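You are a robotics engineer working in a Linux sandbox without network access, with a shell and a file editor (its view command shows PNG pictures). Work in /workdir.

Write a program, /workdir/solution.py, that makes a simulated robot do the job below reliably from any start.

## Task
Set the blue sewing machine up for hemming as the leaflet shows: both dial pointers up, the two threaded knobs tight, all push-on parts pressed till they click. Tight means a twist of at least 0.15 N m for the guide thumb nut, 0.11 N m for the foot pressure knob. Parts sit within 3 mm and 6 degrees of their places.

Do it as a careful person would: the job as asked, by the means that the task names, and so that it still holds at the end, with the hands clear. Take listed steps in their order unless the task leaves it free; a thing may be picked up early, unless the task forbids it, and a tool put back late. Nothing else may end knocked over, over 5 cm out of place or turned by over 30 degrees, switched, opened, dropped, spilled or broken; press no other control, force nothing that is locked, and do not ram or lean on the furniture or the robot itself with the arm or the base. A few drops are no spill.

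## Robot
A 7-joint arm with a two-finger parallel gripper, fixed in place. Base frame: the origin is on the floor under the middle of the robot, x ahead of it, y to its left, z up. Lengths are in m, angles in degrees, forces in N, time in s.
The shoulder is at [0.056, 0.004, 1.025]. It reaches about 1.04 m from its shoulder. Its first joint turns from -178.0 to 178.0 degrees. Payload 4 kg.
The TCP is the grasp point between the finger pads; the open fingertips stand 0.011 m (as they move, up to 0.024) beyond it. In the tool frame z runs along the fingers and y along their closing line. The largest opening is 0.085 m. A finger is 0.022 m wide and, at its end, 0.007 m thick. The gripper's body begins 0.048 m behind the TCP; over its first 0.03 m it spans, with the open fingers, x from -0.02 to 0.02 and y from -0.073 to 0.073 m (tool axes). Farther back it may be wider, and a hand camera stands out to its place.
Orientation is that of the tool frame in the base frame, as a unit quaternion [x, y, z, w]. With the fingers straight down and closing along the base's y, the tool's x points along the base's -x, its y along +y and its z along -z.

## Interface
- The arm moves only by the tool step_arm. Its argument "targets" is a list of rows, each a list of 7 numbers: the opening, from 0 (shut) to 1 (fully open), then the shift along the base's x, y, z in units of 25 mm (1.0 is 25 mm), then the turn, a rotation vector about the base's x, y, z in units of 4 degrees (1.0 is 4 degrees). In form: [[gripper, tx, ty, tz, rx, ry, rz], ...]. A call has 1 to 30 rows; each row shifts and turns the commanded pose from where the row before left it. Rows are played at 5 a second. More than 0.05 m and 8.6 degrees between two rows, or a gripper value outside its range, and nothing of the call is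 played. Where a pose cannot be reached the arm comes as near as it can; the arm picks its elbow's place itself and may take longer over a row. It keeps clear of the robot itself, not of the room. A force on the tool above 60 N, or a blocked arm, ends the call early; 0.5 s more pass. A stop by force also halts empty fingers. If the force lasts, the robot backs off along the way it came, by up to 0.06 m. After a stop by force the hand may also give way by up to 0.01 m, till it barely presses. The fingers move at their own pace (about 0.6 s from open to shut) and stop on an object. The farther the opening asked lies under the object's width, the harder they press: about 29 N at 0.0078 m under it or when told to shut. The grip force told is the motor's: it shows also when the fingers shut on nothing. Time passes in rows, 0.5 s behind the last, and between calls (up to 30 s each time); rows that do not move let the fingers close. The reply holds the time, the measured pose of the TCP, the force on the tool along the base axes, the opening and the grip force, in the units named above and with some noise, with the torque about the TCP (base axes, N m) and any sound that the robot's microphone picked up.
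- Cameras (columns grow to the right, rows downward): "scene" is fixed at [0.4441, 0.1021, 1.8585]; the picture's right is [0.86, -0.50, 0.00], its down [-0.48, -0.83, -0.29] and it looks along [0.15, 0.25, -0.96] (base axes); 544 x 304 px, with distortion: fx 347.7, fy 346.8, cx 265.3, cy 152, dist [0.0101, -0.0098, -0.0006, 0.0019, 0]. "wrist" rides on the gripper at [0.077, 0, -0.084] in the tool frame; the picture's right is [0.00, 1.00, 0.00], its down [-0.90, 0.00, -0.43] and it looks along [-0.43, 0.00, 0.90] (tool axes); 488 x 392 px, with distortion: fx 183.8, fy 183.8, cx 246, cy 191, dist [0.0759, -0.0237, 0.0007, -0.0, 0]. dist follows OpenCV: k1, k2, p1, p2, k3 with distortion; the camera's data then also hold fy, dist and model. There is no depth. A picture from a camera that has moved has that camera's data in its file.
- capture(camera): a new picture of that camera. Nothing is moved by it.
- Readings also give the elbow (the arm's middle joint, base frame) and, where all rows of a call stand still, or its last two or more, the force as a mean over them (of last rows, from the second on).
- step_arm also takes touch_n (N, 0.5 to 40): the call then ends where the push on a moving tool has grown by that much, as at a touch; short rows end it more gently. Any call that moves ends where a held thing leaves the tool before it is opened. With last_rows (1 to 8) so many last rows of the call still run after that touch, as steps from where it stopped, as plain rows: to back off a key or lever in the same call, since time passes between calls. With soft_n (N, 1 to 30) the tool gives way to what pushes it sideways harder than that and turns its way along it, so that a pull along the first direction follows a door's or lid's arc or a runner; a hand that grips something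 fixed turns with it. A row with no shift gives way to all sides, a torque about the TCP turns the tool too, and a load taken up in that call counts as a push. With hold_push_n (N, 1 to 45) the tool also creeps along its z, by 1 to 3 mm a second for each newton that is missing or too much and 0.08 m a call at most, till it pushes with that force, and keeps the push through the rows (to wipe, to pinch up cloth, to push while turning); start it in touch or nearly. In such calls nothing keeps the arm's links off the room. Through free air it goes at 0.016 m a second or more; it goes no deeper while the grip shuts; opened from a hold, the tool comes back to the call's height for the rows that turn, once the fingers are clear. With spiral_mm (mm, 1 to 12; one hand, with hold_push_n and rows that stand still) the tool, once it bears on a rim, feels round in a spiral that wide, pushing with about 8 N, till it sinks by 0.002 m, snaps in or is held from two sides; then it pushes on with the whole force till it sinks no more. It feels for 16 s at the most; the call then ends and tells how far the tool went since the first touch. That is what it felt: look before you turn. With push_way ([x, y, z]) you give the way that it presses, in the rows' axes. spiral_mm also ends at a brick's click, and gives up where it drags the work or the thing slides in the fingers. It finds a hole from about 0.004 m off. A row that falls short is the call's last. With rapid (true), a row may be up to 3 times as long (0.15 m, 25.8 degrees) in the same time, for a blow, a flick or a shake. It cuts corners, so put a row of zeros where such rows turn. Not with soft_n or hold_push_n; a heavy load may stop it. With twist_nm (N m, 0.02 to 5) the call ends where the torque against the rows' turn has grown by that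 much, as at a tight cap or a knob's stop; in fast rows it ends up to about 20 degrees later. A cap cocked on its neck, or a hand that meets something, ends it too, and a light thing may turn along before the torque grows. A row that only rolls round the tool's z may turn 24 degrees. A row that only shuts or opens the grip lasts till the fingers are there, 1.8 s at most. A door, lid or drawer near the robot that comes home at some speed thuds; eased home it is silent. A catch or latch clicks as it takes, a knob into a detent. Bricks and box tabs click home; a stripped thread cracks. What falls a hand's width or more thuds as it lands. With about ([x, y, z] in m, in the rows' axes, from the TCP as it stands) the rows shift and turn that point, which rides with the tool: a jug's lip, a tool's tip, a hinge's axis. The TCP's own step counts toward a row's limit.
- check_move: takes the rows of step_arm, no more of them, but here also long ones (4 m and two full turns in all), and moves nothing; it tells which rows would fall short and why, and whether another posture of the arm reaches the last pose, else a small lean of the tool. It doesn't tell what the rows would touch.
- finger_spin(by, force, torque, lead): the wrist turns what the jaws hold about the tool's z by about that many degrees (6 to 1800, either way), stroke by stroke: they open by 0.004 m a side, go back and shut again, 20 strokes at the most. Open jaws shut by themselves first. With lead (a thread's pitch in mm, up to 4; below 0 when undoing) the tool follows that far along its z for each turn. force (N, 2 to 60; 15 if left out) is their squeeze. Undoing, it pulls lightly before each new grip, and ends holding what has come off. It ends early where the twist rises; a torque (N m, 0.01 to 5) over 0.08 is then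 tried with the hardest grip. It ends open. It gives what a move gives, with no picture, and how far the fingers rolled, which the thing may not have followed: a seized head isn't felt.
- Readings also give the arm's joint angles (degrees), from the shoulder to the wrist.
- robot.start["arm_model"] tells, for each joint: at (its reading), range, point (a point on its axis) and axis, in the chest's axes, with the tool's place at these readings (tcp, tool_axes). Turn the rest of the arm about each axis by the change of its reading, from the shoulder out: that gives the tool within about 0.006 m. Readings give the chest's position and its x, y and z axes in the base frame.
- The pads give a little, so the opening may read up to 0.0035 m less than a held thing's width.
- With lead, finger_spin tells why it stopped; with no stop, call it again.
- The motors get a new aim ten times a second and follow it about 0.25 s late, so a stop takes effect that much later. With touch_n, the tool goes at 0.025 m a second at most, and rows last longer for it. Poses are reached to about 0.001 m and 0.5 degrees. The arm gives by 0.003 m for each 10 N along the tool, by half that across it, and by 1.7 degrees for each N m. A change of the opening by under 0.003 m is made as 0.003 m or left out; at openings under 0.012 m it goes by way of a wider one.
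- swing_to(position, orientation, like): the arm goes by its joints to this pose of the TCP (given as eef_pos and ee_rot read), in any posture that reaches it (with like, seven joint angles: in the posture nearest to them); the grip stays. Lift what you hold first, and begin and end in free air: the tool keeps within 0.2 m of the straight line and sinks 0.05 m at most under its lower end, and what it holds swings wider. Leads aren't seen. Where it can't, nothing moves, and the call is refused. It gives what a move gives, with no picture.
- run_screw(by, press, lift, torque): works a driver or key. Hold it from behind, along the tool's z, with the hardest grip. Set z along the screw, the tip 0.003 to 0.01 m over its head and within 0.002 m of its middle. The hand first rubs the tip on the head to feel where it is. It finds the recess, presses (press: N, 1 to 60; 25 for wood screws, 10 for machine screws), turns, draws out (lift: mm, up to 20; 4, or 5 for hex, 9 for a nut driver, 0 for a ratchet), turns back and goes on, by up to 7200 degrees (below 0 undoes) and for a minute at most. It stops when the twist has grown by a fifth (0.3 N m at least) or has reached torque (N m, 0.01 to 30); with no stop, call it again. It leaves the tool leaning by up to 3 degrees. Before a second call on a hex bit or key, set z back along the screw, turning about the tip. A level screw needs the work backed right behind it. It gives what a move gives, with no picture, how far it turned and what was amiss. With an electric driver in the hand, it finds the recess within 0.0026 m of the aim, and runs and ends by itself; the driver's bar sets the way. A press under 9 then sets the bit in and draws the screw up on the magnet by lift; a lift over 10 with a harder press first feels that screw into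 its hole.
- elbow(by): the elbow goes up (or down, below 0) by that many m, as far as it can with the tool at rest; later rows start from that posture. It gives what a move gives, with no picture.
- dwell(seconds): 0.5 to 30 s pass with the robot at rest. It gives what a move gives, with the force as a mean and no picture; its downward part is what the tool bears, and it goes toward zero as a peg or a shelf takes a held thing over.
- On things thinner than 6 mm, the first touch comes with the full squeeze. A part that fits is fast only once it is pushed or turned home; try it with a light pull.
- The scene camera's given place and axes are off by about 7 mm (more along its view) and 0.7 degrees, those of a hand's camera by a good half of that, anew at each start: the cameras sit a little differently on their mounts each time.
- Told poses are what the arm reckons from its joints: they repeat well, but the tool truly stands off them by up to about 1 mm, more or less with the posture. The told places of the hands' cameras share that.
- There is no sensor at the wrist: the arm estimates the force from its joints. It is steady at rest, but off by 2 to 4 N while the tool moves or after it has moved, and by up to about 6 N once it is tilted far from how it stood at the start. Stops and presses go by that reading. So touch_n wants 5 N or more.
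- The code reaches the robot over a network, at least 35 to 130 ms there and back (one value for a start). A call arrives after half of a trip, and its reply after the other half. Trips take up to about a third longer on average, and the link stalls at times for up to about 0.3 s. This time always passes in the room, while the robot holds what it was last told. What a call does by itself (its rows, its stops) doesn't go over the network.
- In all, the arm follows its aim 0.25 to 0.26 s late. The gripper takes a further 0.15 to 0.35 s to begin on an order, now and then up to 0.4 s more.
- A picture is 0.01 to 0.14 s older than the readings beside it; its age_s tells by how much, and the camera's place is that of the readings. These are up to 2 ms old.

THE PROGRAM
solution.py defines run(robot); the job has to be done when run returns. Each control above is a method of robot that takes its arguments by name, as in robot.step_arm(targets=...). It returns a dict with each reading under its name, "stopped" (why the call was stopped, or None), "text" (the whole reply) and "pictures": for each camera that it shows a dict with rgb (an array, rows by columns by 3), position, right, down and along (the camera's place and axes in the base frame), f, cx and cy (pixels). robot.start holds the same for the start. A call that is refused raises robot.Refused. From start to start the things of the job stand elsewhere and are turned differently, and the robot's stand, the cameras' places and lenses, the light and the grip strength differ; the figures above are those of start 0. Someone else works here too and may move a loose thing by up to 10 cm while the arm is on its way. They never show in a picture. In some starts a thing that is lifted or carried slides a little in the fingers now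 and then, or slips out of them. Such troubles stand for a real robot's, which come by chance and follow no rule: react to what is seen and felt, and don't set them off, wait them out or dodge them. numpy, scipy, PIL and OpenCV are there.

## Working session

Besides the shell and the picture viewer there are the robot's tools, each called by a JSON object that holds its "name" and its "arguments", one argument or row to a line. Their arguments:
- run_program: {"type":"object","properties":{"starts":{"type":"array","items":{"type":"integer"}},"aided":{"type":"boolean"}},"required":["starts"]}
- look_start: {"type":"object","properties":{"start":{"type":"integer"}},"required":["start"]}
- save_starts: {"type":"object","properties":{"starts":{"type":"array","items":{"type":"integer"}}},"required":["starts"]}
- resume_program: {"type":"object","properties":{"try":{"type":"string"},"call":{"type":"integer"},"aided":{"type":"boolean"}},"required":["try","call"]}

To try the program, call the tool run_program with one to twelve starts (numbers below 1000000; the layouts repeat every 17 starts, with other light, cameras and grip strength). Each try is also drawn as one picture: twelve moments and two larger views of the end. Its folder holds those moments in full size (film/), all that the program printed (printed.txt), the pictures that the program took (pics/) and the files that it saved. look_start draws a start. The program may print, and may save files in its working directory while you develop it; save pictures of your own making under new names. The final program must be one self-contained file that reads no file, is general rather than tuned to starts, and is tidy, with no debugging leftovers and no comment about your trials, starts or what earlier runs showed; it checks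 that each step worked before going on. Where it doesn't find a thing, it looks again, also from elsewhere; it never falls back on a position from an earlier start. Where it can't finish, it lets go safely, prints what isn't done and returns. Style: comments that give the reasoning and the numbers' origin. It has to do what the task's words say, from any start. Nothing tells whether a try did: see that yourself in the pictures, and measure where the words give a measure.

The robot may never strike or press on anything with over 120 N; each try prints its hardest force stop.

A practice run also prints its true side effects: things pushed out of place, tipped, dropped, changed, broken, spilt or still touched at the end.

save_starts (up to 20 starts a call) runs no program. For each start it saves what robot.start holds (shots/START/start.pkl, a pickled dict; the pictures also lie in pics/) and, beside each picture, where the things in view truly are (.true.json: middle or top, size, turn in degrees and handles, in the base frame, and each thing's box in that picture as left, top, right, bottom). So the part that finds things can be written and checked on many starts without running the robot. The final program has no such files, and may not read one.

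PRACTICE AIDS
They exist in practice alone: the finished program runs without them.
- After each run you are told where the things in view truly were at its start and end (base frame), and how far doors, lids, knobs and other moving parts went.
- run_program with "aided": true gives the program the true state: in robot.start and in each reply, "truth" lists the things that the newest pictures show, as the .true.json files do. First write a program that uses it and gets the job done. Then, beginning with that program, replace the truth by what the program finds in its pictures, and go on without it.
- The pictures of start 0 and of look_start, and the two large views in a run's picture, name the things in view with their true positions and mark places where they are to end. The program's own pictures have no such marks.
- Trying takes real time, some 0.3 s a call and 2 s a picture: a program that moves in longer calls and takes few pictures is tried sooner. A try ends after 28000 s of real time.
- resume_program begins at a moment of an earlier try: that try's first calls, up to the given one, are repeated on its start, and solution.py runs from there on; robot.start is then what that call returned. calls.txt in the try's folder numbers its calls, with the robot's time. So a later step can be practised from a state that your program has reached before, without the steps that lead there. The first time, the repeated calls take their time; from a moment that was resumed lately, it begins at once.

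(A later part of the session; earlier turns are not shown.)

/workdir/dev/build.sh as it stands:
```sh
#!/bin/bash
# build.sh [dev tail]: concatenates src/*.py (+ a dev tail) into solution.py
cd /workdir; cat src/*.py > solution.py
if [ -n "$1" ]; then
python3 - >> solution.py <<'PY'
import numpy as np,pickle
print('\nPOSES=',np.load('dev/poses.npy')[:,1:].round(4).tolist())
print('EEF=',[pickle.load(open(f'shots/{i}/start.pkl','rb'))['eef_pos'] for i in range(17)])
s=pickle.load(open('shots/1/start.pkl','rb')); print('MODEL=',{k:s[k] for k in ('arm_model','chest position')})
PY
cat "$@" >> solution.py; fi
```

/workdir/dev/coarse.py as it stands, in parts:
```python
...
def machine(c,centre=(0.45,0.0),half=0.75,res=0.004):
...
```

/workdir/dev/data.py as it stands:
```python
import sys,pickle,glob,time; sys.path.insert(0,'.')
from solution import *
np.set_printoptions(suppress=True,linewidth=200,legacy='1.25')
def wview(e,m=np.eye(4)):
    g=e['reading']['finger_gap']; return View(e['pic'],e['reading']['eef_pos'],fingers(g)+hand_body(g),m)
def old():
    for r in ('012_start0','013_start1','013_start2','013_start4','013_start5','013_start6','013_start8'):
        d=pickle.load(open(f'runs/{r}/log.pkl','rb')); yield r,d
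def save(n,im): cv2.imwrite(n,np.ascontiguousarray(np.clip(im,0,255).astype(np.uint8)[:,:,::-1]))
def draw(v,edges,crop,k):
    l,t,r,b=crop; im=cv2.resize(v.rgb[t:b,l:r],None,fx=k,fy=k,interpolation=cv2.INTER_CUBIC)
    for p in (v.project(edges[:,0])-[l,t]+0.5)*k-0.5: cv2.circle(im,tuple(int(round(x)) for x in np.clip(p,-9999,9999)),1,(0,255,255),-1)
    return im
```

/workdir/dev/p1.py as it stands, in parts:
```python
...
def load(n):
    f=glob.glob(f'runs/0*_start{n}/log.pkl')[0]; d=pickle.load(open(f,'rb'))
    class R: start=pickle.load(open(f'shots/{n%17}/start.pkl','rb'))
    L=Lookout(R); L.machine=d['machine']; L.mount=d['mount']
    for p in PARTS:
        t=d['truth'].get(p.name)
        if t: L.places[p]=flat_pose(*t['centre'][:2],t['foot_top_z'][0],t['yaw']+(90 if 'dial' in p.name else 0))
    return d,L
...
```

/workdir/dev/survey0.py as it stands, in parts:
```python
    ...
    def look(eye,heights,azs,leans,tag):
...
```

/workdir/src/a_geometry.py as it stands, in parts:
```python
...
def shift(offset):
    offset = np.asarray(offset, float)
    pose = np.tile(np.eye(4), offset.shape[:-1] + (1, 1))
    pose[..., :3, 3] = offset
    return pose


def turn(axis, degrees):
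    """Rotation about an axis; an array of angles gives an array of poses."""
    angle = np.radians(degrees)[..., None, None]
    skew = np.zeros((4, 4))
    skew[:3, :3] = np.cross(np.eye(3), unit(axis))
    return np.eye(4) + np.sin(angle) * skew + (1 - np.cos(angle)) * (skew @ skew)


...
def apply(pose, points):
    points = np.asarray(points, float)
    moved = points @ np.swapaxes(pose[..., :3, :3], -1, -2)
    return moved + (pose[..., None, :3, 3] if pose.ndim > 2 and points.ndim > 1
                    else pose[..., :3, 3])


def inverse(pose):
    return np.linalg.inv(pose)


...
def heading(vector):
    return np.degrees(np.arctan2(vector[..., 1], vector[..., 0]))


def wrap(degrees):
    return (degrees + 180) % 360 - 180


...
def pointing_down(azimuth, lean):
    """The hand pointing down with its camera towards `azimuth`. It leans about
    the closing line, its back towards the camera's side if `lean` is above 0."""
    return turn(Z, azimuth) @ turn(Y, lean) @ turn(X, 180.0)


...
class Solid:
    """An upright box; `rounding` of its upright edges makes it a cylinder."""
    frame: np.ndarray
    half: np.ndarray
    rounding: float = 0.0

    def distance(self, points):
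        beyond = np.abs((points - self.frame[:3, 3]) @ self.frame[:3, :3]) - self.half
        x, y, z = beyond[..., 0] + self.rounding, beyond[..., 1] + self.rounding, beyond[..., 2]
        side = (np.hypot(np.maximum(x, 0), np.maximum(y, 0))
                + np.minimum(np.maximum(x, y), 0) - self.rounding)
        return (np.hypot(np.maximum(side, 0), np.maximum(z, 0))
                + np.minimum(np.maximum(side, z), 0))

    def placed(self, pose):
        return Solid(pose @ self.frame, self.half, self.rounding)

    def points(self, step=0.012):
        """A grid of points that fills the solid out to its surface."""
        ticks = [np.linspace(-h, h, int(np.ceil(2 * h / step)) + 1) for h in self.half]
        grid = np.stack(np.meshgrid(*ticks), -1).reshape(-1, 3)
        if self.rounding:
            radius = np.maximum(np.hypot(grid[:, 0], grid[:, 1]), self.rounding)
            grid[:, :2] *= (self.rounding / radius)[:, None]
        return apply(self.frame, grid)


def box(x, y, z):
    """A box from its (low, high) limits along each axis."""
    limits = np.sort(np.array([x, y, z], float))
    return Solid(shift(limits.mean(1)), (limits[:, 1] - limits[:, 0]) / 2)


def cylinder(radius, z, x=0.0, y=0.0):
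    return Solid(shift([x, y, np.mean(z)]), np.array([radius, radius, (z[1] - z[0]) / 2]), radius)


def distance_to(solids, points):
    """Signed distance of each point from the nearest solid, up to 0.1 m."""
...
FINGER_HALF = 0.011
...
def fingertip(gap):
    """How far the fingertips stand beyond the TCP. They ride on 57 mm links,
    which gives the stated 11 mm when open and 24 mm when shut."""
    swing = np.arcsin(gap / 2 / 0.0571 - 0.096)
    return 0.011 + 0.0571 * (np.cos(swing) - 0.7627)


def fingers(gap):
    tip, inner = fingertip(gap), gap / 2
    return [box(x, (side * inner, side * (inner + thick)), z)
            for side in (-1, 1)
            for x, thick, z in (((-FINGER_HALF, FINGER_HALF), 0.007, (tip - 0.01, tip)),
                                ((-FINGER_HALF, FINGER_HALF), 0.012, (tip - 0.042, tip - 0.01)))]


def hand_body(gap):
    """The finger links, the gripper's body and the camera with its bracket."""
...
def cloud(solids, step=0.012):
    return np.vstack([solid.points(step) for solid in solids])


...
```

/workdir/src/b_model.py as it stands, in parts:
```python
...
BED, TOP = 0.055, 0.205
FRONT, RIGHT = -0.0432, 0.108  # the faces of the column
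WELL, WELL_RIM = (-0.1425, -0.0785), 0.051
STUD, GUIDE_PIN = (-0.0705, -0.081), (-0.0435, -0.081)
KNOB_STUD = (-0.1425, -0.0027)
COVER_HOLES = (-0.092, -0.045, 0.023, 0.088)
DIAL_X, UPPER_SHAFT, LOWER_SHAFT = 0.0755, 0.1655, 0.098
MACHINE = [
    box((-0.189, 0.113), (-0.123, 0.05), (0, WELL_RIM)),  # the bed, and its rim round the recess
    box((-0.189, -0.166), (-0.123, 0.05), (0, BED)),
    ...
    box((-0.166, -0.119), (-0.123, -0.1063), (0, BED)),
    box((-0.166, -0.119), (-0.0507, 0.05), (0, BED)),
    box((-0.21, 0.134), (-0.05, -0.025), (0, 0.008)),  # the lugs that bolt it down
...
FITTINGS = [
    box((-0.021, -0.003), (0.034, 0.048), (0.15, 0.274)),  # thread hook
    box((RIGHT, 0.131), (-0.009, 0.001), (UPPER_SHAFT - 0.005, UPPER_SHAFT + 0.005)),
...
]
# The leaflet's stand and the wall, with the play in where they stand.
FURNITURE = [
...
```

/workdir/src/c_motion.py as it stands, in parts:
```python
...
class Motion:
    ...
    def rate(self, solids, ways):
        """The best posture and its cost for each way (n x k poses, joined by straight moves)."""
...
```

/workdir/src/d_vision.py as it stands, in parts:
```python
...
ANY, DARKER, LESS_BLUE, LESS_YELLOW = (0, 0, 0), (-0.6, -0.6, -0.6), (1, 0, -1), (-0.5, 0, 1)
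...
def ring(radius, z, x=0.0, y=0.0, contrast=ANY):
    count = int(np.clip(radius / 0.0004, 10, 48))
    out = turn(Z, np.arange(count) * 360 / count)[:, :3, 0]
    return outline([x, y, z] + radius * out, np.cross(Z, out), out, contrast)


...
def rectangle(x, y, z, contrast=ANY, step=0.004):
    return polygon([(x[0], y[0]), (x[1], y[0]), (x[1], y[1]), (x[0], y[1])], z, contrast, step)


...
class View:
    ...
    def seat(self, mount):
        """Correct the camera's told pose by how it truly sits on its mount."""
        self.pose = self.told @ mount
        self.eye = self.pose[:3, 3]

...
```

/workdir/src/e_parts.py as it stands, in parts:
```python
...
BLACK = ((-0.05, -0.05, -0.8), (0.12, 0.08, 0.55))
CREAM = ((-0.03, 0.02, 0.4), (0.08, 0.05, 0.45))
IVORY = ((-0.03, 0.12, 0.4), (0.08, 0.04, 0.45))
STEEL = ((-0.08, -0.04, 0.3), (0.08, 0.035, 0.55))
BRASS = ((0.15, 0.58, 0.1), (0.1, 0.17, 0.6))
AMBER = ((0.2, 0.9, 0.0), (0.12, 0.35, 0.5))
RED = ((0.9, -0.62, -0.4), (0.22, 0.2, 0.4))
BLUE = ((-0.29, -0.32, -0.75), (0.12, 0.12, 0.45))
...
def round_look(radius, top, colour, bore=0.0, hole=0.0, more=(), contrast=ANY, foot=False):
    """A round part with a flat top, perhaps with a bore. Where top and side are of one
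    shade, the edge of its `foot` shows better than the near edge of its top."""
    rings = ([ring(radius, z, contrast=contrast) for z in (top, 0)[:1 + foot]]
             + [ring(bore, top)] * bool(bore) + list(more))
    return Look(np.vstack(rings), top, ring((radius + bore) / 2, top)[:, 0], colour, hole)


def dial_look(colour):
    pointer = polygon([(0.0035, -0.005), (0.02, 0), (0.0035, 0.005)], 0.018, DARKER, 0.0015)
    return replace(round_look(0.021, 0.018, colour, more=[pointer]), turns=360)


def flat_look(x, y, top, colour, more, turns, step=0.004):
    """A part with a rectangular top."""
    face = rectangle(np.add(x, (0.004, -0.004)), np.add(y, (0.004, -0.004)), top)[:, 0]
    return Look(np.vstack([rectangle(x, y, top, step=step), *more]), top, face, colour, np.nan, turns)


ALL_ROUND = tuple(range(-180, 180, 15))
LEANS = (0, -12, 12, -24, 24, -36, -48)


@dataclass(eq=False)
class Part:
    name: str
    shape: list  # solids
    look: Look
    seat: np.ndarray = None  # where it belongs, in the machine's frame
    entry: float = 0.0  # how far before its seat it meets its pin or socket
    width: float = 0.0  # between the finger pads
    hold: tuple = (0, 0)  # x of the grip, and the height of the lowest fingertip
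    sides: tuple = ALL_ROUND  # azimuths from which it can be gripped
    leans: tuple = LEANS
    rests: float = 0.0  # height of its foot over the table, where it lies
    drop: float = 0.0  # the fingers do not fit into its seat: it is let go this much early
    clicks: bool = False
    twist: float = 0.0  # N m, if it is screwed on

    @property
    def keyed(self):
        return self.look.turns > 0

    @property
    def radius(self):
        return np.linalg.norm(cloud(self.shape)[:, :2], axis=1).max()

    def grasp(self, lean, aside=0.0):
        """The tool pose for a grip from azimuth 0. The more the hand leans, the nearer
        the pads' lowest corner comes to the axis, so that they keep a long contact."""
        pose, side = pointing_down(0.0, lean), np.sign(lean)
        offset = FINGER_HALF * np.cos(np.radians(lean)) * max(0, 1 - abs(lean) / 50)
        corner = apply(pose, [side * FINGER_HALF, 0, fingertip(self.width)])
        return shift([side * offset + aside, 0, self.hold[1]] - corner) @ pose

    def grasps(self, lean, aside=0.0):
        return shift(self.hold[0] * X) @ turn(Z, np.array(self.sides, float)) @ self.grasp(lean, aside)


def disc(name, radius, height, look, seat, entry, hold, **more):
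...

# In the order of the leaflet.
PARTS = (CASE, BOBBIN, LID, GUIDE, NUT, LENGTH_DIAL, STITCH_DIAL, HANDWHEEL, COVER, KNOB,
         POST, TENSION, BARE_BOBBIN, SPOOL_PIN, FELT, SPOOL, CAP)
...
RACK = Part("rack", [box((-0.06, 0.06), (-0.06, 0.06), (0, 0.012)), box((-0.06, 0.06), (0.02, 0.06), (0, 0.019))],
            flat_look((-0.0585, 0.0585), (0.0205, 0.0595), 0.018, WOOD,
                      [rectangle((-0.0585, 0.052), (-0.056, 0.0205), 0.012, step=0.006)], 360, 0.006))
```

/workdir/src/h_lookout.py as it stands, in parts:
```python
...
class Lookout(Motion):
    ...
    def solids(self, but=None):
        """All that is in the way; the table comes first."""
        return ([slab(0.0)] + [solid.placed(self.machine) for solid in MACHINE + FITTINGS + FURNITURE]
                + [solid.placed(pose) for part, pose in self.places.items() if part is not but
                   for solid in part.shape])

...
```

View /workdir/v/a.png

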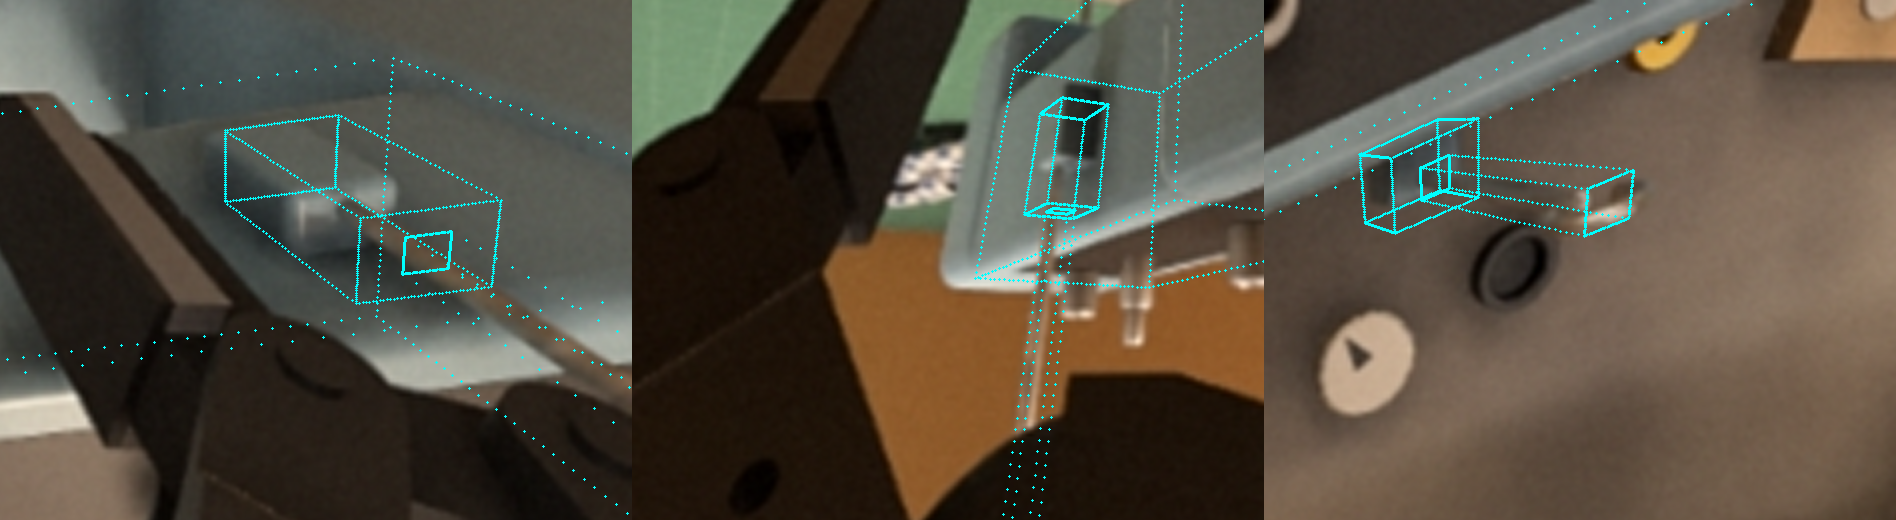

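```bash
cd /workdir
python3 - <<'E'
import re
p='src/b_model.py'; s=open(p).read()
s=s.replace("(-0.123, 0.05)","(-0.123, 0.044)").replace("(-0.0507, 0.05)","(-0.0507, 0.044)")
s=s.replace("box((-0.021, -0.003), (0.034, 0.048), (0.15, 0.274)),  # thread hook","box((-0.021, -0.003), (0.034, 0.048), (0.166, 0.274)),  # thread hook")
a=s.index("# The leaflet's stand")
s=s[:a]+'''# The leaflet, its stand and the wall, with 5 mm of play in where they stand.
FURNITURE = [
    box((-0.339, 0.135), (0.214, 0.5), (0.152, 0.171)),
    box((-0.326, -0.3), (0.22, 0.5), (0, 0.155)),
    box((0.096, 0.122), (0.22, 0.5), (0, 0.155)),
    box((-0.32, 0.114), (0, 0.335), (-0.2, 0.008)).placed(shift([0, 0.251, 0.17]) @ turn(X, 54.0)),
    box((-1.0, 1.0), (0.45, 0.8), (0, 1.2)),
]
'''
s=s.replace("box((-0.32, 0.114), (0, 0.335), (-0.2, 0.008))","box((-0.32, 0.114), (0, 0.335), (-0.03, 0.008))")
open(p,'w').write(s)
p='src/a_geometry.py'; s=open(p).read()
s=s.replace('"""An upright box; `rounding` of its upright edges makes it a cylinder."""','"""A box; `rounding` of its edges along z makes it a cylinder."""')
open(p,'w').write(s)

p='src/e_parts.py'; s=open(p).read()
a=s.index("ALL_ROUND = ")
s=s[:a]+'''ALL_ROUND = tuple(range(-180, 180, 15))
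LEANS = (0, -12, 12, -24, 24, -36, 36, -48)


@dataclass(frozen=True)
class Hold:
    """Where the fingers take a part."""
    width: float  # between the pads
    low: float  # height of the lowest fingertip
    sides: tuple = ALL_ROUND  # azimuths from which the hand may come
    x: float = 0.0
    play: float = 0.006  # how far the pads may be set off along their width

    def grasps(self, lean, aside):
        """The tool pose for each side. The more the hand leans, the nearer the pads'
        lowest corner comes to the part's axis, so that they keep a long contact."""
        pose, side = pointing_down(0.0, lean), np.sign(lean)
        offset = FINGER_HALF * np.cos(np.radians(lean)) * max(0, 1 - abs(lean) / 50)
        corner = apply(pose, [side * FINGER_HALF, 0, fingertip(self.width)])
        pose = shift([side * offset + aside, 0, self.low] - corner) @ pose
        return shift(self.x * X) @ turn(Z, np.array(self.sides, float)) @ pose


@dataclass(eq=False)
class Part:
    name: str
    shape: list  # solids
    look: Look
    seat: np.ndarray = None  # where it belongs, in the machine's frame
    entry: float = 0.0  # how far before its seat it meets its pin or socket
    holds: tuple = ()  # the first serves to fit it, the others only to move it
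    leans: tuple = LEANS  # of the hand, for fitting it
    rests: float = 0.0  # height of its foot over the table, where it lies
    drop: float = 0.0  # the fingers do not fit into its seat: it is let go this much early
    clicks: bool = False
    twist: float = 0.0  # N m, if it is screwed on

    @property
    def keyed(self):
        return self.look.turns > 0

    @property
    def radius(self):
        return np.linalg.norm(cloud(self.shape)[:, :2], axis=1).max()


def disc(name, radius, height, look, seat, entry, low, **more):
    return Part(name, [cylinder(radius, (0, height))], look, seat, entry, (Hold(2 * radius, low),), **more)


def on_top(hole, height):
    return shift([COVER_HOLES[hole], 0.0003, TOP + height])


def on_front(height):
    """A dial's seat: its face to the front and its pointer, the part's x, up."""
    return shift([DIAL_X, FRONT - 0.002, height]) @ turn(X, 90.0) @ turn(Z, 90.0)


CASE = disc("bobbin case", 0.016, 0.0145, round_look(0.016, 0.0145, BLACK, 0.0113, np.nan, foot=True),
            shift([*WELL, 0.036]), 0.015, 0.008, drop=0.0115)
BOBBIN = disc("wound bobbin", 0.0102, 0.012, round_look(0.0102, 0.012, IVORY, 0.0029, -0.6),
              shift([*WELL, 0.038]), 0.013, 0.005, drop=0.009)
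LID = Part("bobbin cover",
           [box((-0.023, 0.023), (-0.027, 0.027), (0, 0.004)),
            box((-0.002, 0.002), (-0.012, 0.012), (0.004, 0.012))],
           flat_look((-0.023, 0.023), (-0.027, 0.027), 0.004, STEEL, [], 180, 0.003),
           shift([*WELL, WELL_RIM]), 0.004, (Hold(0.004, 0.0055, (-90, 90), play=0),), rests=0.012, clicks=True)
GUIDE = Part("hem guide",
             [box((-0.036, 0.039), (-0.011, 0.011), (0, 0.003)),
              box((-0.039, -0.036), (-0.028, 0.028), (0, 0.016))],
             flat_look((-0.036, 0.039), (-0.011, 0.011), 0.003, STEEL,
                       [ring(0.0035, 0.003, 0.0023), ring(0.003, 0.003, 0.0293),
                        rectangle((-0.039, -0.036), (-0.028, 0.028), 0.016)], 360, 0.003),
             shift([STUD[0] - 0.0023, STUD[1], BED]), 0.016,
             (Hold(0.003, 0.005, (-90, 90), -0.0375, 0.012), Hold(0.056, 0.002, (0, 180), -0.0375, 0)))
NUT = disc("guide thumb nut", 0.0115, 0.011, round_look(0.0113, 0.011, BRASS, 0.0033, -0.6, foot=True),
           shift([*STUD, BED + 0.003]), 0.013, 0.003, leans=(24,), twist=0.15)
LENGTH_DIAL = disc("length dial", 0.0215, 0.018, dial_look(RED), on_front(LOWER_SHAFT), 0.011, 0.004,
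                   leans=(-24, -36, -48), clicks=True)
STITCH_DIAL = replace(LENGTH_DIAL, name="stitch dial", look=dial_look(CREAM), seat=on_front(UPPER_SHAFT))
HANDWHEEL = disc("small handwheel", 0.0275, 0.022, round_look(0.027, 0.022, CREAM, 0.0115, -0.1),
                 shift([RIGHT + 0.0068, KNOB_STUD[1], UPPER_SHAFT]) @ turn(Y, 90.0), 0.0155, 0.004,
                 leans=(-36, -48, -56, -64), clicks=True)
COVER = Part("top cover", [box((-0.109, 0.109), (-0.028, 0.028), (0, 0.012))],
             flat_look((-0.109, 0.109), (-0.028, 0.028), 0.012, CREAM,
                       [ring(r, 0.012, x + 0.001, contrast=DARKER)
                        for x, r in zip(COVER_HOLES, (0.0065, 0.0055) * 2)], 360, 0.006),
             shift([-0.001, 0, TOP]), 0.026,
             tuple(Hold(0.056, 0.003, (0, 180), x, 0) for x in (0.028, 0, -0.028)))
KNOB = disc("foot pressure knob", 0.0125, 0.018,
            round_look(0.012, 0.018, BLACK, contrast=DARKER, foot=True),
            shift([*KNOB_STUD, TOP]), 0.011, 0.006, twist=0.11)
POST = Part("thread guide post", [cylinder(0.003, (0, 0.012)), cylinder(0.008, (0.012, 0.037))],
            round_look(0.0075, 0.037, STEEL, more=[ring(0.008, 0.014)]),
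            on_top(0, 0.002), 0.01, (Hold(0.015, 0.022),), rests=0.008, clicks=True)
TENSION = disc("tension wheel", 0.0115, 0.014, round_look(0.0113, 0.014, AMBER, foot=True),
               on_top(1, 0.013), 0.007, 0.004, clicks=True)
BARE_BOBBIN = disc("bare steel bobbin", 0.01, 0.012, round_look(0.0101, 0.012, STEEL, 0.0029, -0.6),
                   on_top(3, 0.013), 0.013, 0.002)
SPOOL_PIN = Part("spool pin", [cylinder(0.0033, (0, 0.087)), cylinder(0.009, (0.012, 0.014))],
                 replace(round_look(0.009, 0.014, CREAM, contrast=LESS_YELLOW), hole=np.nan),
                 on_top(2, 0.002), 0.01, (Hold(0.0065, 0.04, play=0),), rests=0.008, clicks=True)
FELT = disc("spool felt", 0.016, 0.005, round_look(0.016, 0.005, RED, 0.0038, np.nan, foot=True),
            on_top(2, 0.015), 0.074, 0.0005, rests=0.012)
SPOOL = disc("hemming thread spool", 0.016, 0.056, round_look(0.016, 0.056, IVORY, 0.0036, -0.6),
             on_top(2, 0.02), 0.069, 0.03)
CAP = Part("spool cap", [cylinder(0.0167, (0, 0.004)), cylinder(0.0075, (0.004, 0.014))],
           replace(round_look(0.0165, 0.004, BLUE, more=[ring(0.0023, 0.014, contrast=DARKER)]), hole=np.nan),
           on_top(2, 0.076), 0.011, (Hold(0.015, 0.005),), clicks=True)

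'''+s[s.index("# In the order of the leaflet."):]
open(p,'w').write(s)
E
cat > src/g_plan.py <<'E'


# ------------------------------------------------------------ choosing grips

HOVER = 0.055  # from this far over a part the wrist camera sees it beyond the fingertips
STANDOFF = 0.025  # a held part waits this far before its pin or socket
PICK_PLAY, RELEASE_PLAY = 0.01, 0.005  # how much wider than the part the fingers open


@dataclass
class Carry:
    """One way to take a part from where it is to where it goes."""
    cost: float
    hold: Hold
    grasp: np.ndarray  # the tool in the frame of the part
    target: np.ndarray  # the pose of the part at the end
    pick_posture: np.ndarray
    place_posture: np.ndarray


def styles(holds, leans):
    return [(hold, lean, aside) for hold in holds for lean in leans
            for aside in {0.0, hold.play * (abs(lean) <= 24), -hold.play * (abs(lean) <= 24)}]


def grip_options(motion, solids, pose, distance, play, choice):
    """For each style of grip (hold, lean, offset along the pads) and each side of a part at
    this pose: the posture and the cost of coming in along its axis from `distance` away.
    Grips that leave the hand little room cost more."""
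    near = [solid for solid in solids[1:] if solid.distance(pose[:3, 3]) < 0.2 + distance]
    options = {}
    for hold, lean, aside in choice:
        tips, body = cloud(fingers(hold.width + play), 0.006), cloud(hand_body(hold.width + play))
        tools = pose @ hold.grasps(lean, aside)
        ways = np.stack([shift(share * distance * pose[:3, 2]) @ tools for share in (1, 0.5, 0)], 1)
        q, cost = motion.rate(solids, ways)
        for k in np.flatnonzero(np.isfinite(cost)):
            room = min(distance_to(near + solids[:1], apply(ways[k], body)).min() - 0.003,
                       distance_to(near, apply(ways[k], tips)).min() + 0.0005)
            cost[k] += np.inf if room < 0 else 3 * max(0, 1 - room / 0.012) ** 2
        if np.isfinite(cost).any():
            options[hold, lean, aside] = q, cost + (lean / 56) ** 2 + 2 * bool(aside)
    return options


def carries(picks, places, target, turns):
    """Join the options at both ends, the cheapest first. A part may be taken from one side and
    delivered from another if that turns it by a multiple of `turns`, or if `turns` is 0."""
    found = []
    for style in picks.keys() & places.keys():
        (pick_q, pick_cost), (place_q, place_cost), hold = picks[style], places[style], style[0]
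        spins = np.subtract.outer(hold.sides, hold.sides).T.astype(float)
        cost = np.where(spins % (turns or 1) == 0, pick_cost[:, None] + place_cost, np.inf)
        for a, b in zip(*np.unravel_index(np.argsort(cost, None)[:3], cost.shape)):
            if np.isfinite(cost[a, b]):
                spun = target @ shift(hold.x * X) @ turn(Z, spins[a, b]) @ shift(-hold.x * X)
                found.append(Carry(cost[a, b], hold, hold.grasps(*style[1:])[a], spun, pick_q[a], place_q[b]))
    return sorted(found, key=lambda carry: carry.cost)
E
cat > dev/p3.py <<'E'
from p1 import *
byname={p.name:p for p in PARTS+(RACK,)}
def world(n):
    d,L=load(n); L.places={byname[k]:v for k,v in pickle.load(open(f'dev/found{n}.pkl','rb')).items()}; return d,L
if __name__=='__main__':
  for n in map(int,sys.argv[1:]):
    d,L=world(n); out=[]; t=time.time()
    for p in PARTS:
        so=L.solids(p); seat=L.machine@p.seat; st=styles(p.holds[:1],p.leans)
        picks=grip_options(L,so,L.places[p],HOVER,PICK_PLAY,st)
        places=grip_options(L,so,seat@shift(p.drop*Z),p.entry+STANDOFF-p.drop,RELEASE_PLAY,st)
        c=carries(picks,places,seat,p.look.turns); mn=lambda o:min([v[1].min() for v in o.values()]+[np.inf])
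        if not c or c[0].cost>7:
            a=grip_options(L,so,L.places[p],HOVER,PICK_PLAY,styles(p.holds,LEANS))
            out.append(f"{p.name.split()[-1] if 'bobbin' not in p.name and 'dial' not in p.name else p.name}: {c[0].cost if c else np.inf:.1f} pick {mn(picks):.1f} any {mn(a):.1f} place {mn(places):.1f}"+(f" at {(apply(inverse(L.machine),L.places[p][:3,3])[:2]*1e3).round()}" if mn(a)>5 else ''))
        L.places[p]=seat
    print(n,round(time.time()-t),' | '.join(out),flush=True)
E
dev/build.sh; export OMP_NUM_THREADS=1 OPENBLAS_NUM_THREADS=1; (python3 dev/p3.py 17 18 19 20 21 22 23 24 25 > /tmp/a & python3 dev/p3.py 26 27 28 29 30 31 32 33 > /tmp/b; wait); cat /tmp/a /tmp/b
```

```text
17 65 nut: inf pick inf any 2.9 place 1.6 | handwheel: inf pick 1.3 any 0.2 place 0.7
18 59 handwheel: inf pick 1.7 any 1.3 place 1.3 | spool: inf pick inf any inf place 0.0 at [159.  42.]
19 59 
20 56 length dial: 7.8 pick 0.2 any 0.0 place 0.7
21 51 handwheel: inf pick 2.8 any 2.8 place 1.3
22 54 nut: inf pick inf any inf place 1.6 at [-157.   58.]
23 40 
24 38 cover: inf pick inf any inf place 1.1 at [  15. -168.]
25 62 guide: inf pick 0.0 any 0.0 place 1.1 | stitch dial: inf pick 0.8 any 0.8 place 0.9
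26 63 cover: inf pick inf any inf place 1.1 at [ -50. -159.]
27 48 guide: inf pick inf any 0.2 place 1.1 | spool: inf pick inf any inf place 0.0 at [-12. 102.]
28 49 
29 64 length dial: inf pick 0.2 any 0.0 place inf
30 58 handwheel: inf pick 1.9 any 1.2 place 0.8
31 53 nut: 8.9 pick 5.3 any 1.2 place 1.6
32 48 length dial: inf pick 0.2 any 0.0 place 2.0 | stitch dial: inf pick inf any 1.9 place 1.0
33 45 cover: inf pick inf any inf place 1.1 at [ -94. -178.]
```

```bash
cd /workdir && cat > dev/p4.py <<'E'
from p3 import *
def best(L,p,T,hold,rolls=(0,),dist=0.03,leans=range(-66,50,6)):
    so=L.solids(p); near=[s for s in so[1:] if s.distance(T[:3,3])<0.3]; res=[]
    tips,body=cloud(fingers(hold.width+0.008),0.006),cloud(hand_body(hold.width+0.008))
    for roll in rolls:
      for lean in leans:
        for aside in (0,0.007,-0.007):
            tools=T@hold.grasps(lean,aside)@turn(X,float(roll)); ways=np.stack([shift(s*dist*Z)@tools for s in (1,0)],1)
            q,c=L.rate(so,ways)
            for k in np.flatnonzero(np.isfinite(c)):
                res.append((min(distance_to(near+so[:1],apply(ways[k],body)).min(),distance_to(near,apply(ways[k],tips)).min()+0.003).round(4),lean,round(wrap(hold.sides[k]+heading(T[:3,0])-heading(L.machine[:3,0]))),aside,roll,c[k].round(1)))
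    return sorted(res,reverse=True)[:4]
if __name__=='__main__':
  fine=tuple(range(-180,180,6))
  for n,p,h in ((18,SPOOL,Hold(0.032,0.042,fine)),(27,SPOOL,Hold(0.032,0.042,fine)),(22,NUT,Hold(0.023,0.003,fine))):
    d,L=world(n); T=L.places[p]; print(n,'start',best(L,p,T,h))
    for q in PARTS[:PARTS.index(p)]: L.places[q]=L.machine@q.seat
    print('  in turn',best(L,p,T,h))
    print('  roll',best(L,p,T,h,(-12,12)))
  d,L=world(29); 
  for q in PARTS[:5]: L.places[q]=L.machine@q.seat
  print({p.name:(apply(inverse(L.machine),T[:3,3])[:2]*1e3).round().tolist() for p,T in L.places.items()})
E
export OMP_NUM_THREADS=1 OPENBLAS_NUM_THREADS=1; python3 dev/p4.py
```

```text
18 start [(0.0221, -66, 120, -0.007, 0, 0.5), (0.0194, -60, 120, -0.007, 0, 0.2), (0.0186, -66, 120, 0, 0, 0.5), (0.0164, -54, 120, -0.007, 0, 0.1)]
  in turn [(0.0213, -66, 120, -0.007, 0, 0.5), (0.0184, -66, 120, 0, 0, 0.5), (0.0151, -60, 120, -0.007, 0, 0.2), (0.0151, -66, 120, 0.007, 0, 0.5)]
  roll [(0.0252, -66, 132, -0.007, -12, 0.5), (0.0205, -60, 132, -0.007, -12, 0.1), (0.0205, -66, 132, 0, -12, 0.4), (0.0178, -66, 126, -0.007, -12, 0.0)]
27 start [(-0.0065, 24, -12, -0.007, 0, 0.9), (-0.0065, -24, 168, 0.007, 0, 0.9), (-0.0068, -18, 162, 0.007, 0, 0.8), (-0.0079, 24, -12, 0, 0, 0.7)]
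  in turn [(-0.0065, 24, -12, -0.007, 0, 0.9), (-0.0065, -24, 168, 0.007, 0, 0.9), (-0.0068, -18, 162, 0.007, 0, 0.8), (-0.0079, 24, -12, 0, 0, 0.7)]
  roll [(0.0044, -12, 114, 0.007, 12, 1.0), (0.0005, 6, 36, 0.007, 12, 1.0), (0.0004, -12, 108, 0.007, 12, 0.3), (-0.0003, -18, 120, 0.007, 12, 0.0)]
22 start [(0.005, 18, 84, 0.007, 0, 0.0), (0.0047, 18, 78, 0.007, 0, 0.0), (0.0032, 24, 90, 0.007, 0, 1.6), (0.0029, 18, 90, 0.007, 0, 0.0)]
  in turn [(0.005, 18, 84, 0.007, 0, 0.0), (0.0047, 18, 78, 0.007, 0, 0.0), (0.0032, 24, 90, 0.007, 0, 1.6), (0.0029, 18, 90, 0.007, 0, 0.0)]
  roll [(0.0084, 18, 96, 0.007, 12, 0.0), (0.0065, 18, 102, 0.007, 12, 0.0), (0.0061, 18, 90, 0.007, 12, 0.0), (0.0044, 18, 78, 0.007, -12, 0.5)]
{'bobbin case': [-142.0, -79.0], 'wound bobbin': [-142.0, -79.0], 'bobbin cover': [-142.0, -79.0], 'hem guide': [-73.0, -81.0], 'guide thumb nut': [-70.0, -81.0], 'length dial': [265.0, -189.0], 'stitch dial': [209.0, 181.0], 'small handwheel': [188.0, -5.0], 'top cover': [-7.0, -187.0], 'foot pressure knob': [-155.0, -196.0], 'thread guide post': [-316.0, 106.0], 'tension wheel': [178.0, -127.0], 'bare steel bobbin': [252.0, -101.0], 'spool pin': [-246.0, 104.0], 'spool felt': [-246.0, 40.0], 'hemming thread spool': [-68.0, 105.0], 'spool cap': [121.0, 186.0], 'rack': [-282.0, 66.0]}
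```

```bash
cd /workdir && grep -H MOVED runs/02[89]*/printed.txt; python3 - <<'E'
import sys; sys.path.insert(0,'dev')
from p3 import *
for n,name in ((19,'length dial'),(21,'length dial'),(30,'hemming thread spool')):
    d,L=load(n); Mi=inverse(L.machine); print(n)
    for e in d['log']:
        t=[t for t in e['truth'] if t['name']==name]
        print('  ',e['tag'][:8],(apply(Mi,e['reading']['eef_pos'])*1e3).round(),(apply(Mi,t[0]['centre'])*1e3).round()[:2] if t else '',end=';')
    print()
for n in (24,26,33):
    d,L=world(n); Mi=inverse(L.machine); print(n,{p.name.split()[-1]:(apply(Mi,T[:3,3])[:2]*1e3).round().tolist() for p,T in L.places.items() if apply(Mi,T[:3,3])[1]<-0.12}, round(wrap(heading(L.places[COVER][:3,0])-heading(L.machine[:3,0]))))
E
```

```text
runs/028_start19/printed.txt:MOVED length dial [0.105, -0.58, 0.749] [0.075, -0.51, 0.749] 195.7 stitch dial
runs/028_start21/printed.txt:MOVED length dial [0.57, -0.58, 0.749] [0.642, -0.624, 0.749] 185.7 stitch dial
runs/029_start30/printed.txt:MOVED hemming thread spool [0.609, -0.088, 0.768] [0.572, -0.04, 0.768] 312.0 bare steel bobbin
19
   s [ -45. -135.  288.] [ 293. -101.];   s [-161. -269.  180.] [ 293. -101.];   s [-381. -252.  169.] [ 293. -101.];   s [-400.  -52.  169.] [ 293. -101.];   s [-299.   78.  169.] [ 293. -101.];   s [-119.   71.  249.] [ 293. -101.];   s [ 98.  70. 249.] [ 293. -101.];   s [271.  66. 170.] [ 293. -101.];   s [240. -94. 169.] [ 293. -101.];   s [ 259. -274.  169.] [ 293. -101.];   s [  49. -280.  180.] [ 293. -101.];   s [  90. -135.  169.] [ 293. -101.];   s [-146.  -74.  249.] [ 293. -101.];   s [-220.  -60.  179.] [ 293. -101.];   x [-220.  -60.  179.] [ 293. -101.];   bobbin c [-440.  -27.   86.] [ 293. -101.];   wound bo [  18. -153.   85.] [ 293. -101.];   bobbin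 c [-307.   24.   96.] [ 293. -101.];   hem guid [-394. -163.   85.] [ 293. -101.];   guide th [-157. -256.   85.] [ 293. -101.];   length d [ 290. -101.   84.] [ 293. -101.];   stitch d [177.  22.  84.] [ 265. -172.];   top cove [  47. -239.   80.] [ 265. -172.];   foot pre [ 219. -152.   85.] [ 265. -172.];   tension  [ -52. -158.   83.] [ 265. -172.];   bare ste [197. -76.  81.] [ 265. -172.];   spool pi [-271.  109.  128.] [ 265. -172.];   spool fe [-246.   50.   91.] [ 265. -172.];   hemming  [236.  97. 110.] [ 265. -172.];
21
   s [ -13. -132.  289.] [239. -15.];   s [-162. -266.  179.] [239. -15.];   s [-382. -263.  179.] [239. -15.];   s [-400.  -47.  168.] [239. -15.];   s [-299.   82.  169.] [239. -15.];   s [-117.   74.  249.] [239. -15.];   s [ 63.  73. 289.] [239. -15.];   s [261. 109. 156.] [239. -15.];   s [240. -92. 168.] [239. -15.];   s [ 258. -273.  169.] [239. -15.];   s [  49. -260.  168.] [239. -15.];   s [  89. -132.  169.] [239. -15.];   s [-147.  -70.  250.] [239. -15.];   s [-220.  -56.  180.] [239. -15.];   x [-220.  -56.  180.] [239. -15.];   bobbin c [-378. -225.   88.] [239. -15.];   wound bo [-427.  120.   85.] [239. -15.];   bobbin c [-306.   57.   97.] [239. -15.];   hem guid [-270. -243.   86.] [239. -15.];   guide th [-412.  -49.   84.] [239. -15.];   length d [235. -16.  83.] [239. -15.];   stitch d [209. -99.  84.] [283.  57.];   top cove [ -13. -215.   80.] [283.  57.];   foot pre [  -5. -157.   87.] [283.  57.];   thread g [-286.  119.  110.] [283.  57.];   tension  [ 115. -201.   83.] [283.  57.];   bare ste [ 215. -275.   82.] [283.  57.];   spool pi [-221.   95.  128.] [283.  57.];   spool fe [-243.   33.   90.] [283.  57.];   hemming  [ 210. -179.  110.] [283.  57.];   spool ca [-129.  114.   79.] [283.  57.];
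30
   s [ -34. -124.  288.] [ 200. -217.];   s [-161. -269.  179.] [ 200. -217.];   s [-382. -268.  181.] [ 200. -217.];   s [-401.  -51.  169.] [ 200. -217.];   s [-300.   78.  169.] [ 200. -217.];   s [-119.   70.  249.] [ 200. -217.];   s [ 97.  70. 249.] [ 200. -217.];   s [258.  86. 161.] [ 200. -217.];   s [239. -94. 169.] [ 200. -217.];   s [ 258. -274.  169.] [ 200. -217.];   s [  49. -263.  169.] [ 200. -217.];   s [  89. -135.  169.] [ 200. -217.];   s [-147.  -74.  249.] [ 200. -217.];   s [-220.  -59.  180.] [ 200. -217.];   x [-220.  -59.  180.] [ 200. -217.];   bobbin c [-420.  101.   87.] [ 200. -217.];   wound bo [ -92. -169.   84.] [ 200. -217.];   bobbin c [-305.  -62.   97.] [ 200. -217.];   hem guid [-362. -213.   86.] [ 200. -217.];   guide th [-221.  166.   84.] [ 200. -217.];   length d [204. -75.  84.] [ 200. -217.];   stitch d [ 217. -148.   83.] [ 200. -217.];   small ha [106. 109.  81.] [ 200. -217.];   top cove [ -22. -234.   78.] [ 200. -217.];   foot pre [-99. 115.  85.] [ 200. -217.];   thread g [-307.    4.  109.] [ 200. -217.];   tension  [  77. -166.   84.] [ 200. -217.];   bare ste [ 280. -242.   81.] [ 140. -209.];   spool pi [-238.    3.  127.] [ 140. -209.];   spool fe [-240.  -64.   93.] [ 140. -209.];   hemming  [ 140. -208.  108.] [ 140. -209.];
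24 {'bobbin': [193.0, -223.0], 'guide': [-217.0, -223.0], 'handwheel': [181.0, -155.0], 'cover': [15.0, -168.0], 'knob': [273.0, -137.0]} 0
26 {'guide': [-229.0, -188.0], 'nut': [-329.0, -234.0], 'dial': [-66.0, -251.0], 'cover': [-50.0, -159.0], 'knob': [179.0, -249.0], 'wheel': [268.0, -121.0], 'spool': [112.0, -173.0]} -4
33 {'bobbin': [-389.0, -125.0], 'guide': [-331.0, -231.0], 'nut': [-250.0, -240.0], 'cover': [-94.0, -178.0], 'wheel': [272.0, -130.0], 'spool': [56.0, -195.0], 'cap': [200.0, -175.0]} -8
```

```bash
cd /workdir && cat dev/t4.py dev/t7.py dev/t8.py dev/t9.py; grep -v "^truly" runs/027*/printed.txt | cut -c1-230 | head -70
```

```text
def run(robot):
    d=Dev(robot,PARTS[:4]); d.opening=0.0; p=NUT
    ax=apply(d.M,[*STUD,0.069])
    def spin(by,**k):
        n=int(abs(by)/8.5)+1; ab=ax-d.tool[:3,3]; ab[2]=0
        return d.play(np.tile([0,0,0,0,0,by/n],(n,1)),about=ab.tolist(),**k)
    try:
        for k in range(14):
            r=spin(-65,twist_nm=0.2,hold_push_n=3,push_way=[0,0,-1]); d.say('turned'); 
            if k%3==0 or r: d.cap('in',p)
            if r: break
            d.grip(0.031); spin(65); d.grip(0.0)
    except Trouble as e: print('TROUBLE',e)
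def run(robot):
    d=Dev(robot,PARTS[:5]); d.grip(0.031); d.straight(shift(0.05*Z)@d.tool)
    try:
        for p,off in ((LENGTH_DIAL,0),(STITCH_DIAL,20)):
            c=d.fetch(p,seat=d.M@p.seat@turn(Z,off)); ax=d.bring(p,c,0.005)
            d.rest(10,hold_push_n=25,push_way=list(-ax),spiral_mm=4); d.say('spiral'); d.cap('in',p)
            d.rest(6,hold_push_n=15,push_way=list(-ax)); d.say('push'); d.cap('in',p)
            for k in range(off//4+1 if off else 0):
                ab=(d.M@p.seat)[:3,3]-d.tool[:3,3]
                d.play(np.array([[0,0,0,*(-2*ax)]]*2),about=ab.tolist(),hold_push_n=12,push_way=list(-ax)); d.say('turn'); d.cap('in',p)
            d.leave(p,ax,0.012)
    except Trouble as e: print('TROUBLE',e)
    d.save()
def run(robot):
    d=Dev(robot,PARTS[:7]); d.opening=0
    try:
        p=STITCH_DIAL; ax=(d.M@p.seat)[:3,2]
        for f in (16,22,28):
            d.rest(5,hold_push_n=f,push_way=list(-ax)); d.say(f'push {f}')
            if 'heard' in d.reading['text']: break
        d.leave(p,ax,0.012)
        d.restow(HANDWHEEL,(0.2,-0.12),leans=(-24,-36,24,36))
        for p in (HANDWHEEL,COVER):
            c=d.fetch(p); ax=d.bring(p,c,0.005); d.fit(p,c,ax); d.leave(p,ax,0.012)
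        p=KNOB; c=d.fetch(p); ax=d.bring(p,c)
        d.straight(c.place,0.002,touch_n=6); d.say('touch'); d.cap('in',p)
    except Trouble as e: print('TROUBLE',e)
    d.save()
def run(robot):
    d=Dev(robot,PARTS[:8]); d.opening=0; d.at.pop(COVER)
    try:
        p=COVER; ax=Z; d.say('start')
        for a in (1,-2,2.5,-3,1.5):
            d.play(np.array([[0,0,0,0,0,a/3]]*3),hold_push_n=7,push_way=[0,0,-1]); d.say(f'wig {a}'); t=d.cap('in',p)
            if t['tilt']==0: break
        for f in (16,22,28):
            d.rest(5,hold_push_n=f,push_way=list(-ax)); d.say(f'push {f}')
            if 'heard' in d.reading['text']: break
        d.leave(p,ax,0.012)
        for p in (POST,TENSION,BARE_BOBBIN,SPOOL_PIN,FELT,SPOOL,CAP):
            c=d.fetch(p)
            if p is FELT: c.place=shift(0.006*Z)@c.place
            ax=d.bring(p,c,0.005); d.fit(p,c,ax); d.leave(p,ax,0.012,0.05+0.05*(p in (FELT,SPOOL_PIN)))
    except Trouble as e: print('TROUBLE',e)
    d.save()
  start 746.5 [ 27.1  -0.1 233.6] F [1. 2. 2.] T [0.03, 0.36, -0.07] g 0.056 29.0 | taken
  wig 1 747.7 [ 27.1   0.4 233.6] F [1. 2. 5.] T [0.16, 0.44, -0.22] g 0.056 29.2 | 
  truth in [ -0.8  -0.2 218. ] -44.0 4 [0.945, 0.971]
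  wig -2 749.0 [ 27.1   0.1 229.9] F [1. 2. 3.] T [-0.32, 0.03, 0.21] g 0.056 28.5 | 
  truth in [ -0.8  -0.2 213. ] -45.0 1 [0.945, 0.962]
  wig 2.5 750.4 [ 26.9   0.6 228.5] F [1. 5. 2.] T [-0.27, 0.18, -0.52] g 0.056 28.5 | 
  truth in [ -1.5   0.5 211. ] -45.0 0 [0.945, 0.957]
  push 16 752.1 [ 26.9   0.6 228.1] F [ 0.  3. 15.] T [-0.4, 0.47, -0.44] g 0.056 29.2 | 
  push 22 753.7 [ 27.    0.7 228. ] F [-0.  2. 20.] T [-0.38, 0.48, -0.38] g 0.056 28.4 | 
  push 28 755.2 [ 27.1   0.5 227.5] F [ 1. -1. 26.] T [-0.08, 0.39, -0.25] g 0.056 28.7 | 
  truth after [ -1.5   0.5 211. ] -45.0 0 [0.945, 0.957]
thread guide post (0, 0, -180, -180, 0.0, 0.0)
  truth hover [-337.4  -35.6   26. ] -45.0 0 [0.748, 0.785]
  grip 781.8 [-337.5  -35.6   53.4] F [-0.  2.  0.] T [-0.24, 0.11, -0.01] g 0.0157 29.1 | 
  truth held [-337.4  -35.6   78. ] -45.0 1 [0.8, 0.837]
  truth over [-92.    0.5 262. ] -45.0 1 [0.983, 1.02]
  slide, left 2.3 793.5 [-92.1   0.1 253.8] F [1. 2. 1.] T [-0.08, 0.18, -0.1] g 0.0157 29.1 | stopped in row 5: the force on the tool changed by as much as was asked; the commanded pose now lies on the row's line, as far alo
  truth in [-92.    0.5 227. ] -45.0 0 [0.948, 0.985]
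  push 10 left 2.1 795.2 [-92.2   0.1 253.6] F [ 0.  1. 10.] T [-0.09, 0.2, -0.11] g 0.0157 29.2 | 
  push 16 left 2.0 796.8 [-92.1   0.2 253.5] F [-0.  1. 15.] T [-0.11, 0.22, -0.11] g 0.0157 28.8 | 
   HEARD step_arm : snap
  push 22 left -3.4 798.3 [-92.    0.5 248.1] F [ 2. -1. 18.] T [0.07, 0.18, -0.09] g 0.0157 29.0 | heard: snap
  truth in [-92.    0.5 226. ] -45.0 0 [0.947, 0.984]
  truth after [-92.    0.5 226. ] -45.0 0 [0.947, 0.984]
tension wheel (-12, 0, -150, 0, 0.0, 0.9)
  truth hover [-104.7 -276.7    7. ] 55.0 0 [0.74, 0.754]
  grip 828.5 [-106.3 -274.9   29.8] F [-0.  0.  1.] T [-0.12, -0.03, 0.01] g 0.0232 28.6 | 
  truth held [-104.7 -276.7   57. ] 54.0 0 [0.79, 0.804]
  truth over [-43.9  -0.9 256. ] 104.0 0 [0.989, 1.003]
  slide, left 1.4 842.4 [-47.5   0.4 248.4] F [0. 2. 4.] T [0.0, 0.08, -0.03] g 0.0232 28.6 | 
  truth in [-43.9   0.5 226. ] 104.0 1 [0.959, 0.973]
  push 10 left 1.2 844.1 [-47.5   0.6 248.2] F [ 0.  0. 10.] T [-0.03, 0.11, -0.04] g 0.0232 28.7 | 
   HEARD step_arm : snap
  push 16 left 0.0 845.7 [-48.1   0.3 247. ] F [-1. -1. 16.] T [-0.14, 0.24, -0.05] g 0.0232 29.0 | heard: snap
  truth in [-45.3   0.5 225. ] 104.0 0 [0.958, 0.972]
  truth after [-45.3   0.5 225. ] 104.0 0 [0.958, 0.972]
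bare steel bobbin (-12, 0, -90, 0, 0.0, 1.6)
  truth hover [ 146.3 -144.5    6. ] 153.0 0 [0.74, 0.752]
  grip 871.1 [ 147.1 -146.9   28.8] F [0. 0. 1.] T [-0.07, -0.06, -0.05] g 0.0203 29.5 | 
  truth held [ 145.6 -143.8   55. ] 152.0 0 [0.789, 0.801]
  truth over [ 89.   -0.9 261. ] 45.0 0 [0.995, 1.007]
  slide, left 15.7 888.4 [ 86.7  -0.4 260.8] F [-1.  1.  1.] T [-0.14, 0.02, 0.01] g 0.0203 29.2 | stopped in row 4: the force on the tool changed by as much as was asked; the commanded pose now lies on the row's line, as far alo
  truth in [ 89.7  -0.2 238. ] 44.0 1 [0.972, 0.984]
  spiral 893.0 [ 85.5   0.2 242.9] F [-1.  1.  3.] T [-0.1, 0.14, -0.2] g 0.02 29.0 | the tool went since the first touch: [-0.0003, 0.0015, -0.0178] stopped in row 10: it sank and bears again, or is held from two si
  truth in [ 88.3  -0.2 224. ] 44.0 0 [0.958, 0.969]
  truth after [ 88.3   1.2 224. ] 44.0 0 [0.958, 0.969]
spool pin (-12, 0, -180, 30, 0.0, 0.0)
  truth hover [-267.4  -34.9   51. ] -44.0 0 [0.748, 0.835]
  grip 919.6 [-264.7  -34.4   74.8] F [-1.  1.  1.] T [-0.15, -0.07, 0.03] g 0.0065 27.6 | 
  truth held [-267.4  -34.9  101. ] -44.0 0 [0.798, 0.884]
  truth over [ 24.    0.5 286. ] 166.0 0 [0.983, 1.069]
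  slide, left 7.2 939.1 [ 20.9  -0.8 278.5] F [-1.  2. -0.] T [-0.28, -0.03, -0.15] g 0.0065 27.7 | stopped in row 5: the force on the tool changed by as much as was asked; the commanded pose now lies on the row's line, as far alo
  truth in [ 24.    0.5 255. ] 164.0 1 [0.952, 1.039]
  push 10 left 7.0 940.9 [ 20.7  -1.1 278.3] F [-2. -1. 10.] T [-0.35, 0.19, -0.15] g 0.0065 27.8 | 
  push 16 left 5.8 942.4 [ 20.6  -0.9 277.1] F [-2. -2. 15.] T [-0.4, 0.22, -0.16] g 0.0065 28.2 | 
   HEARD step_arm : snap
  push 22 left 2.0 944.0 [ 20.5  -1.  273.3] F [-2. -3. 22.] T [-0.41, 0.29, -0.13] g 0.0065 27.6 | heard: snap
  truth in [ 24.    0.5 250. ] 164.0 1 [0.947, 1.034]
  truth after [ 23.3   1.2 250. ] 164.0 1 [0.947, 1.034]
spool felt (-24, 0, -180, 60, 0.0, 1.3)
  truth hover [-265.9  -99.9   14. ] -44.0 0 [0.752, 0.757]
  grip 968.6 [-261.2 -100.1   38.9] F [-1.  1.  1.] T [-0.23, -0.25, 0.04] g 0.0317 28.8 | 
  truth held [-265.9  -99.9   64. ] -44.0 0 [0.801, 0.806]
  truth over [ 23.3  -0.2 326. ] -164.0 0 [1.063, 1.068]
  slide, left -3.2 988.1 [ 20.6  -4.  248.3] F [0. 1. 1.] T [-0.1, 0.2, -0.08] g 0.0311 29.1 | 
  truth in [ 23.3  -0.2 224. ] -165.0 0 [0.961, 0.966]
  push 10 left -4.6 989.8 [ 20.4  -3.9 246.9] F [-1. -2. 10.] T [-0.06, 0.1, -0.09] g 0.0311 28.5 | 
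  push 16 left -4.6 991.4 [ 20.4  -4.  246.9] F [-2. -4. 16.] T [-0.07, 0.14, -0.09] g 0.0311 29.1 | 
  push 22 left -4.7 992.9 [ 20.4  -4.1 246.8] F [-3. -7. 22.] T [-0.09, 0.2, -0.09] g 0.0311 28.2 | 
  push 25 left -4.7 994.5 [ 20.4  -4.  246.8] F [-3. -8. 25.] T [-0.11, 0.21, -0.1] g 0.0311 28.2 | 
```

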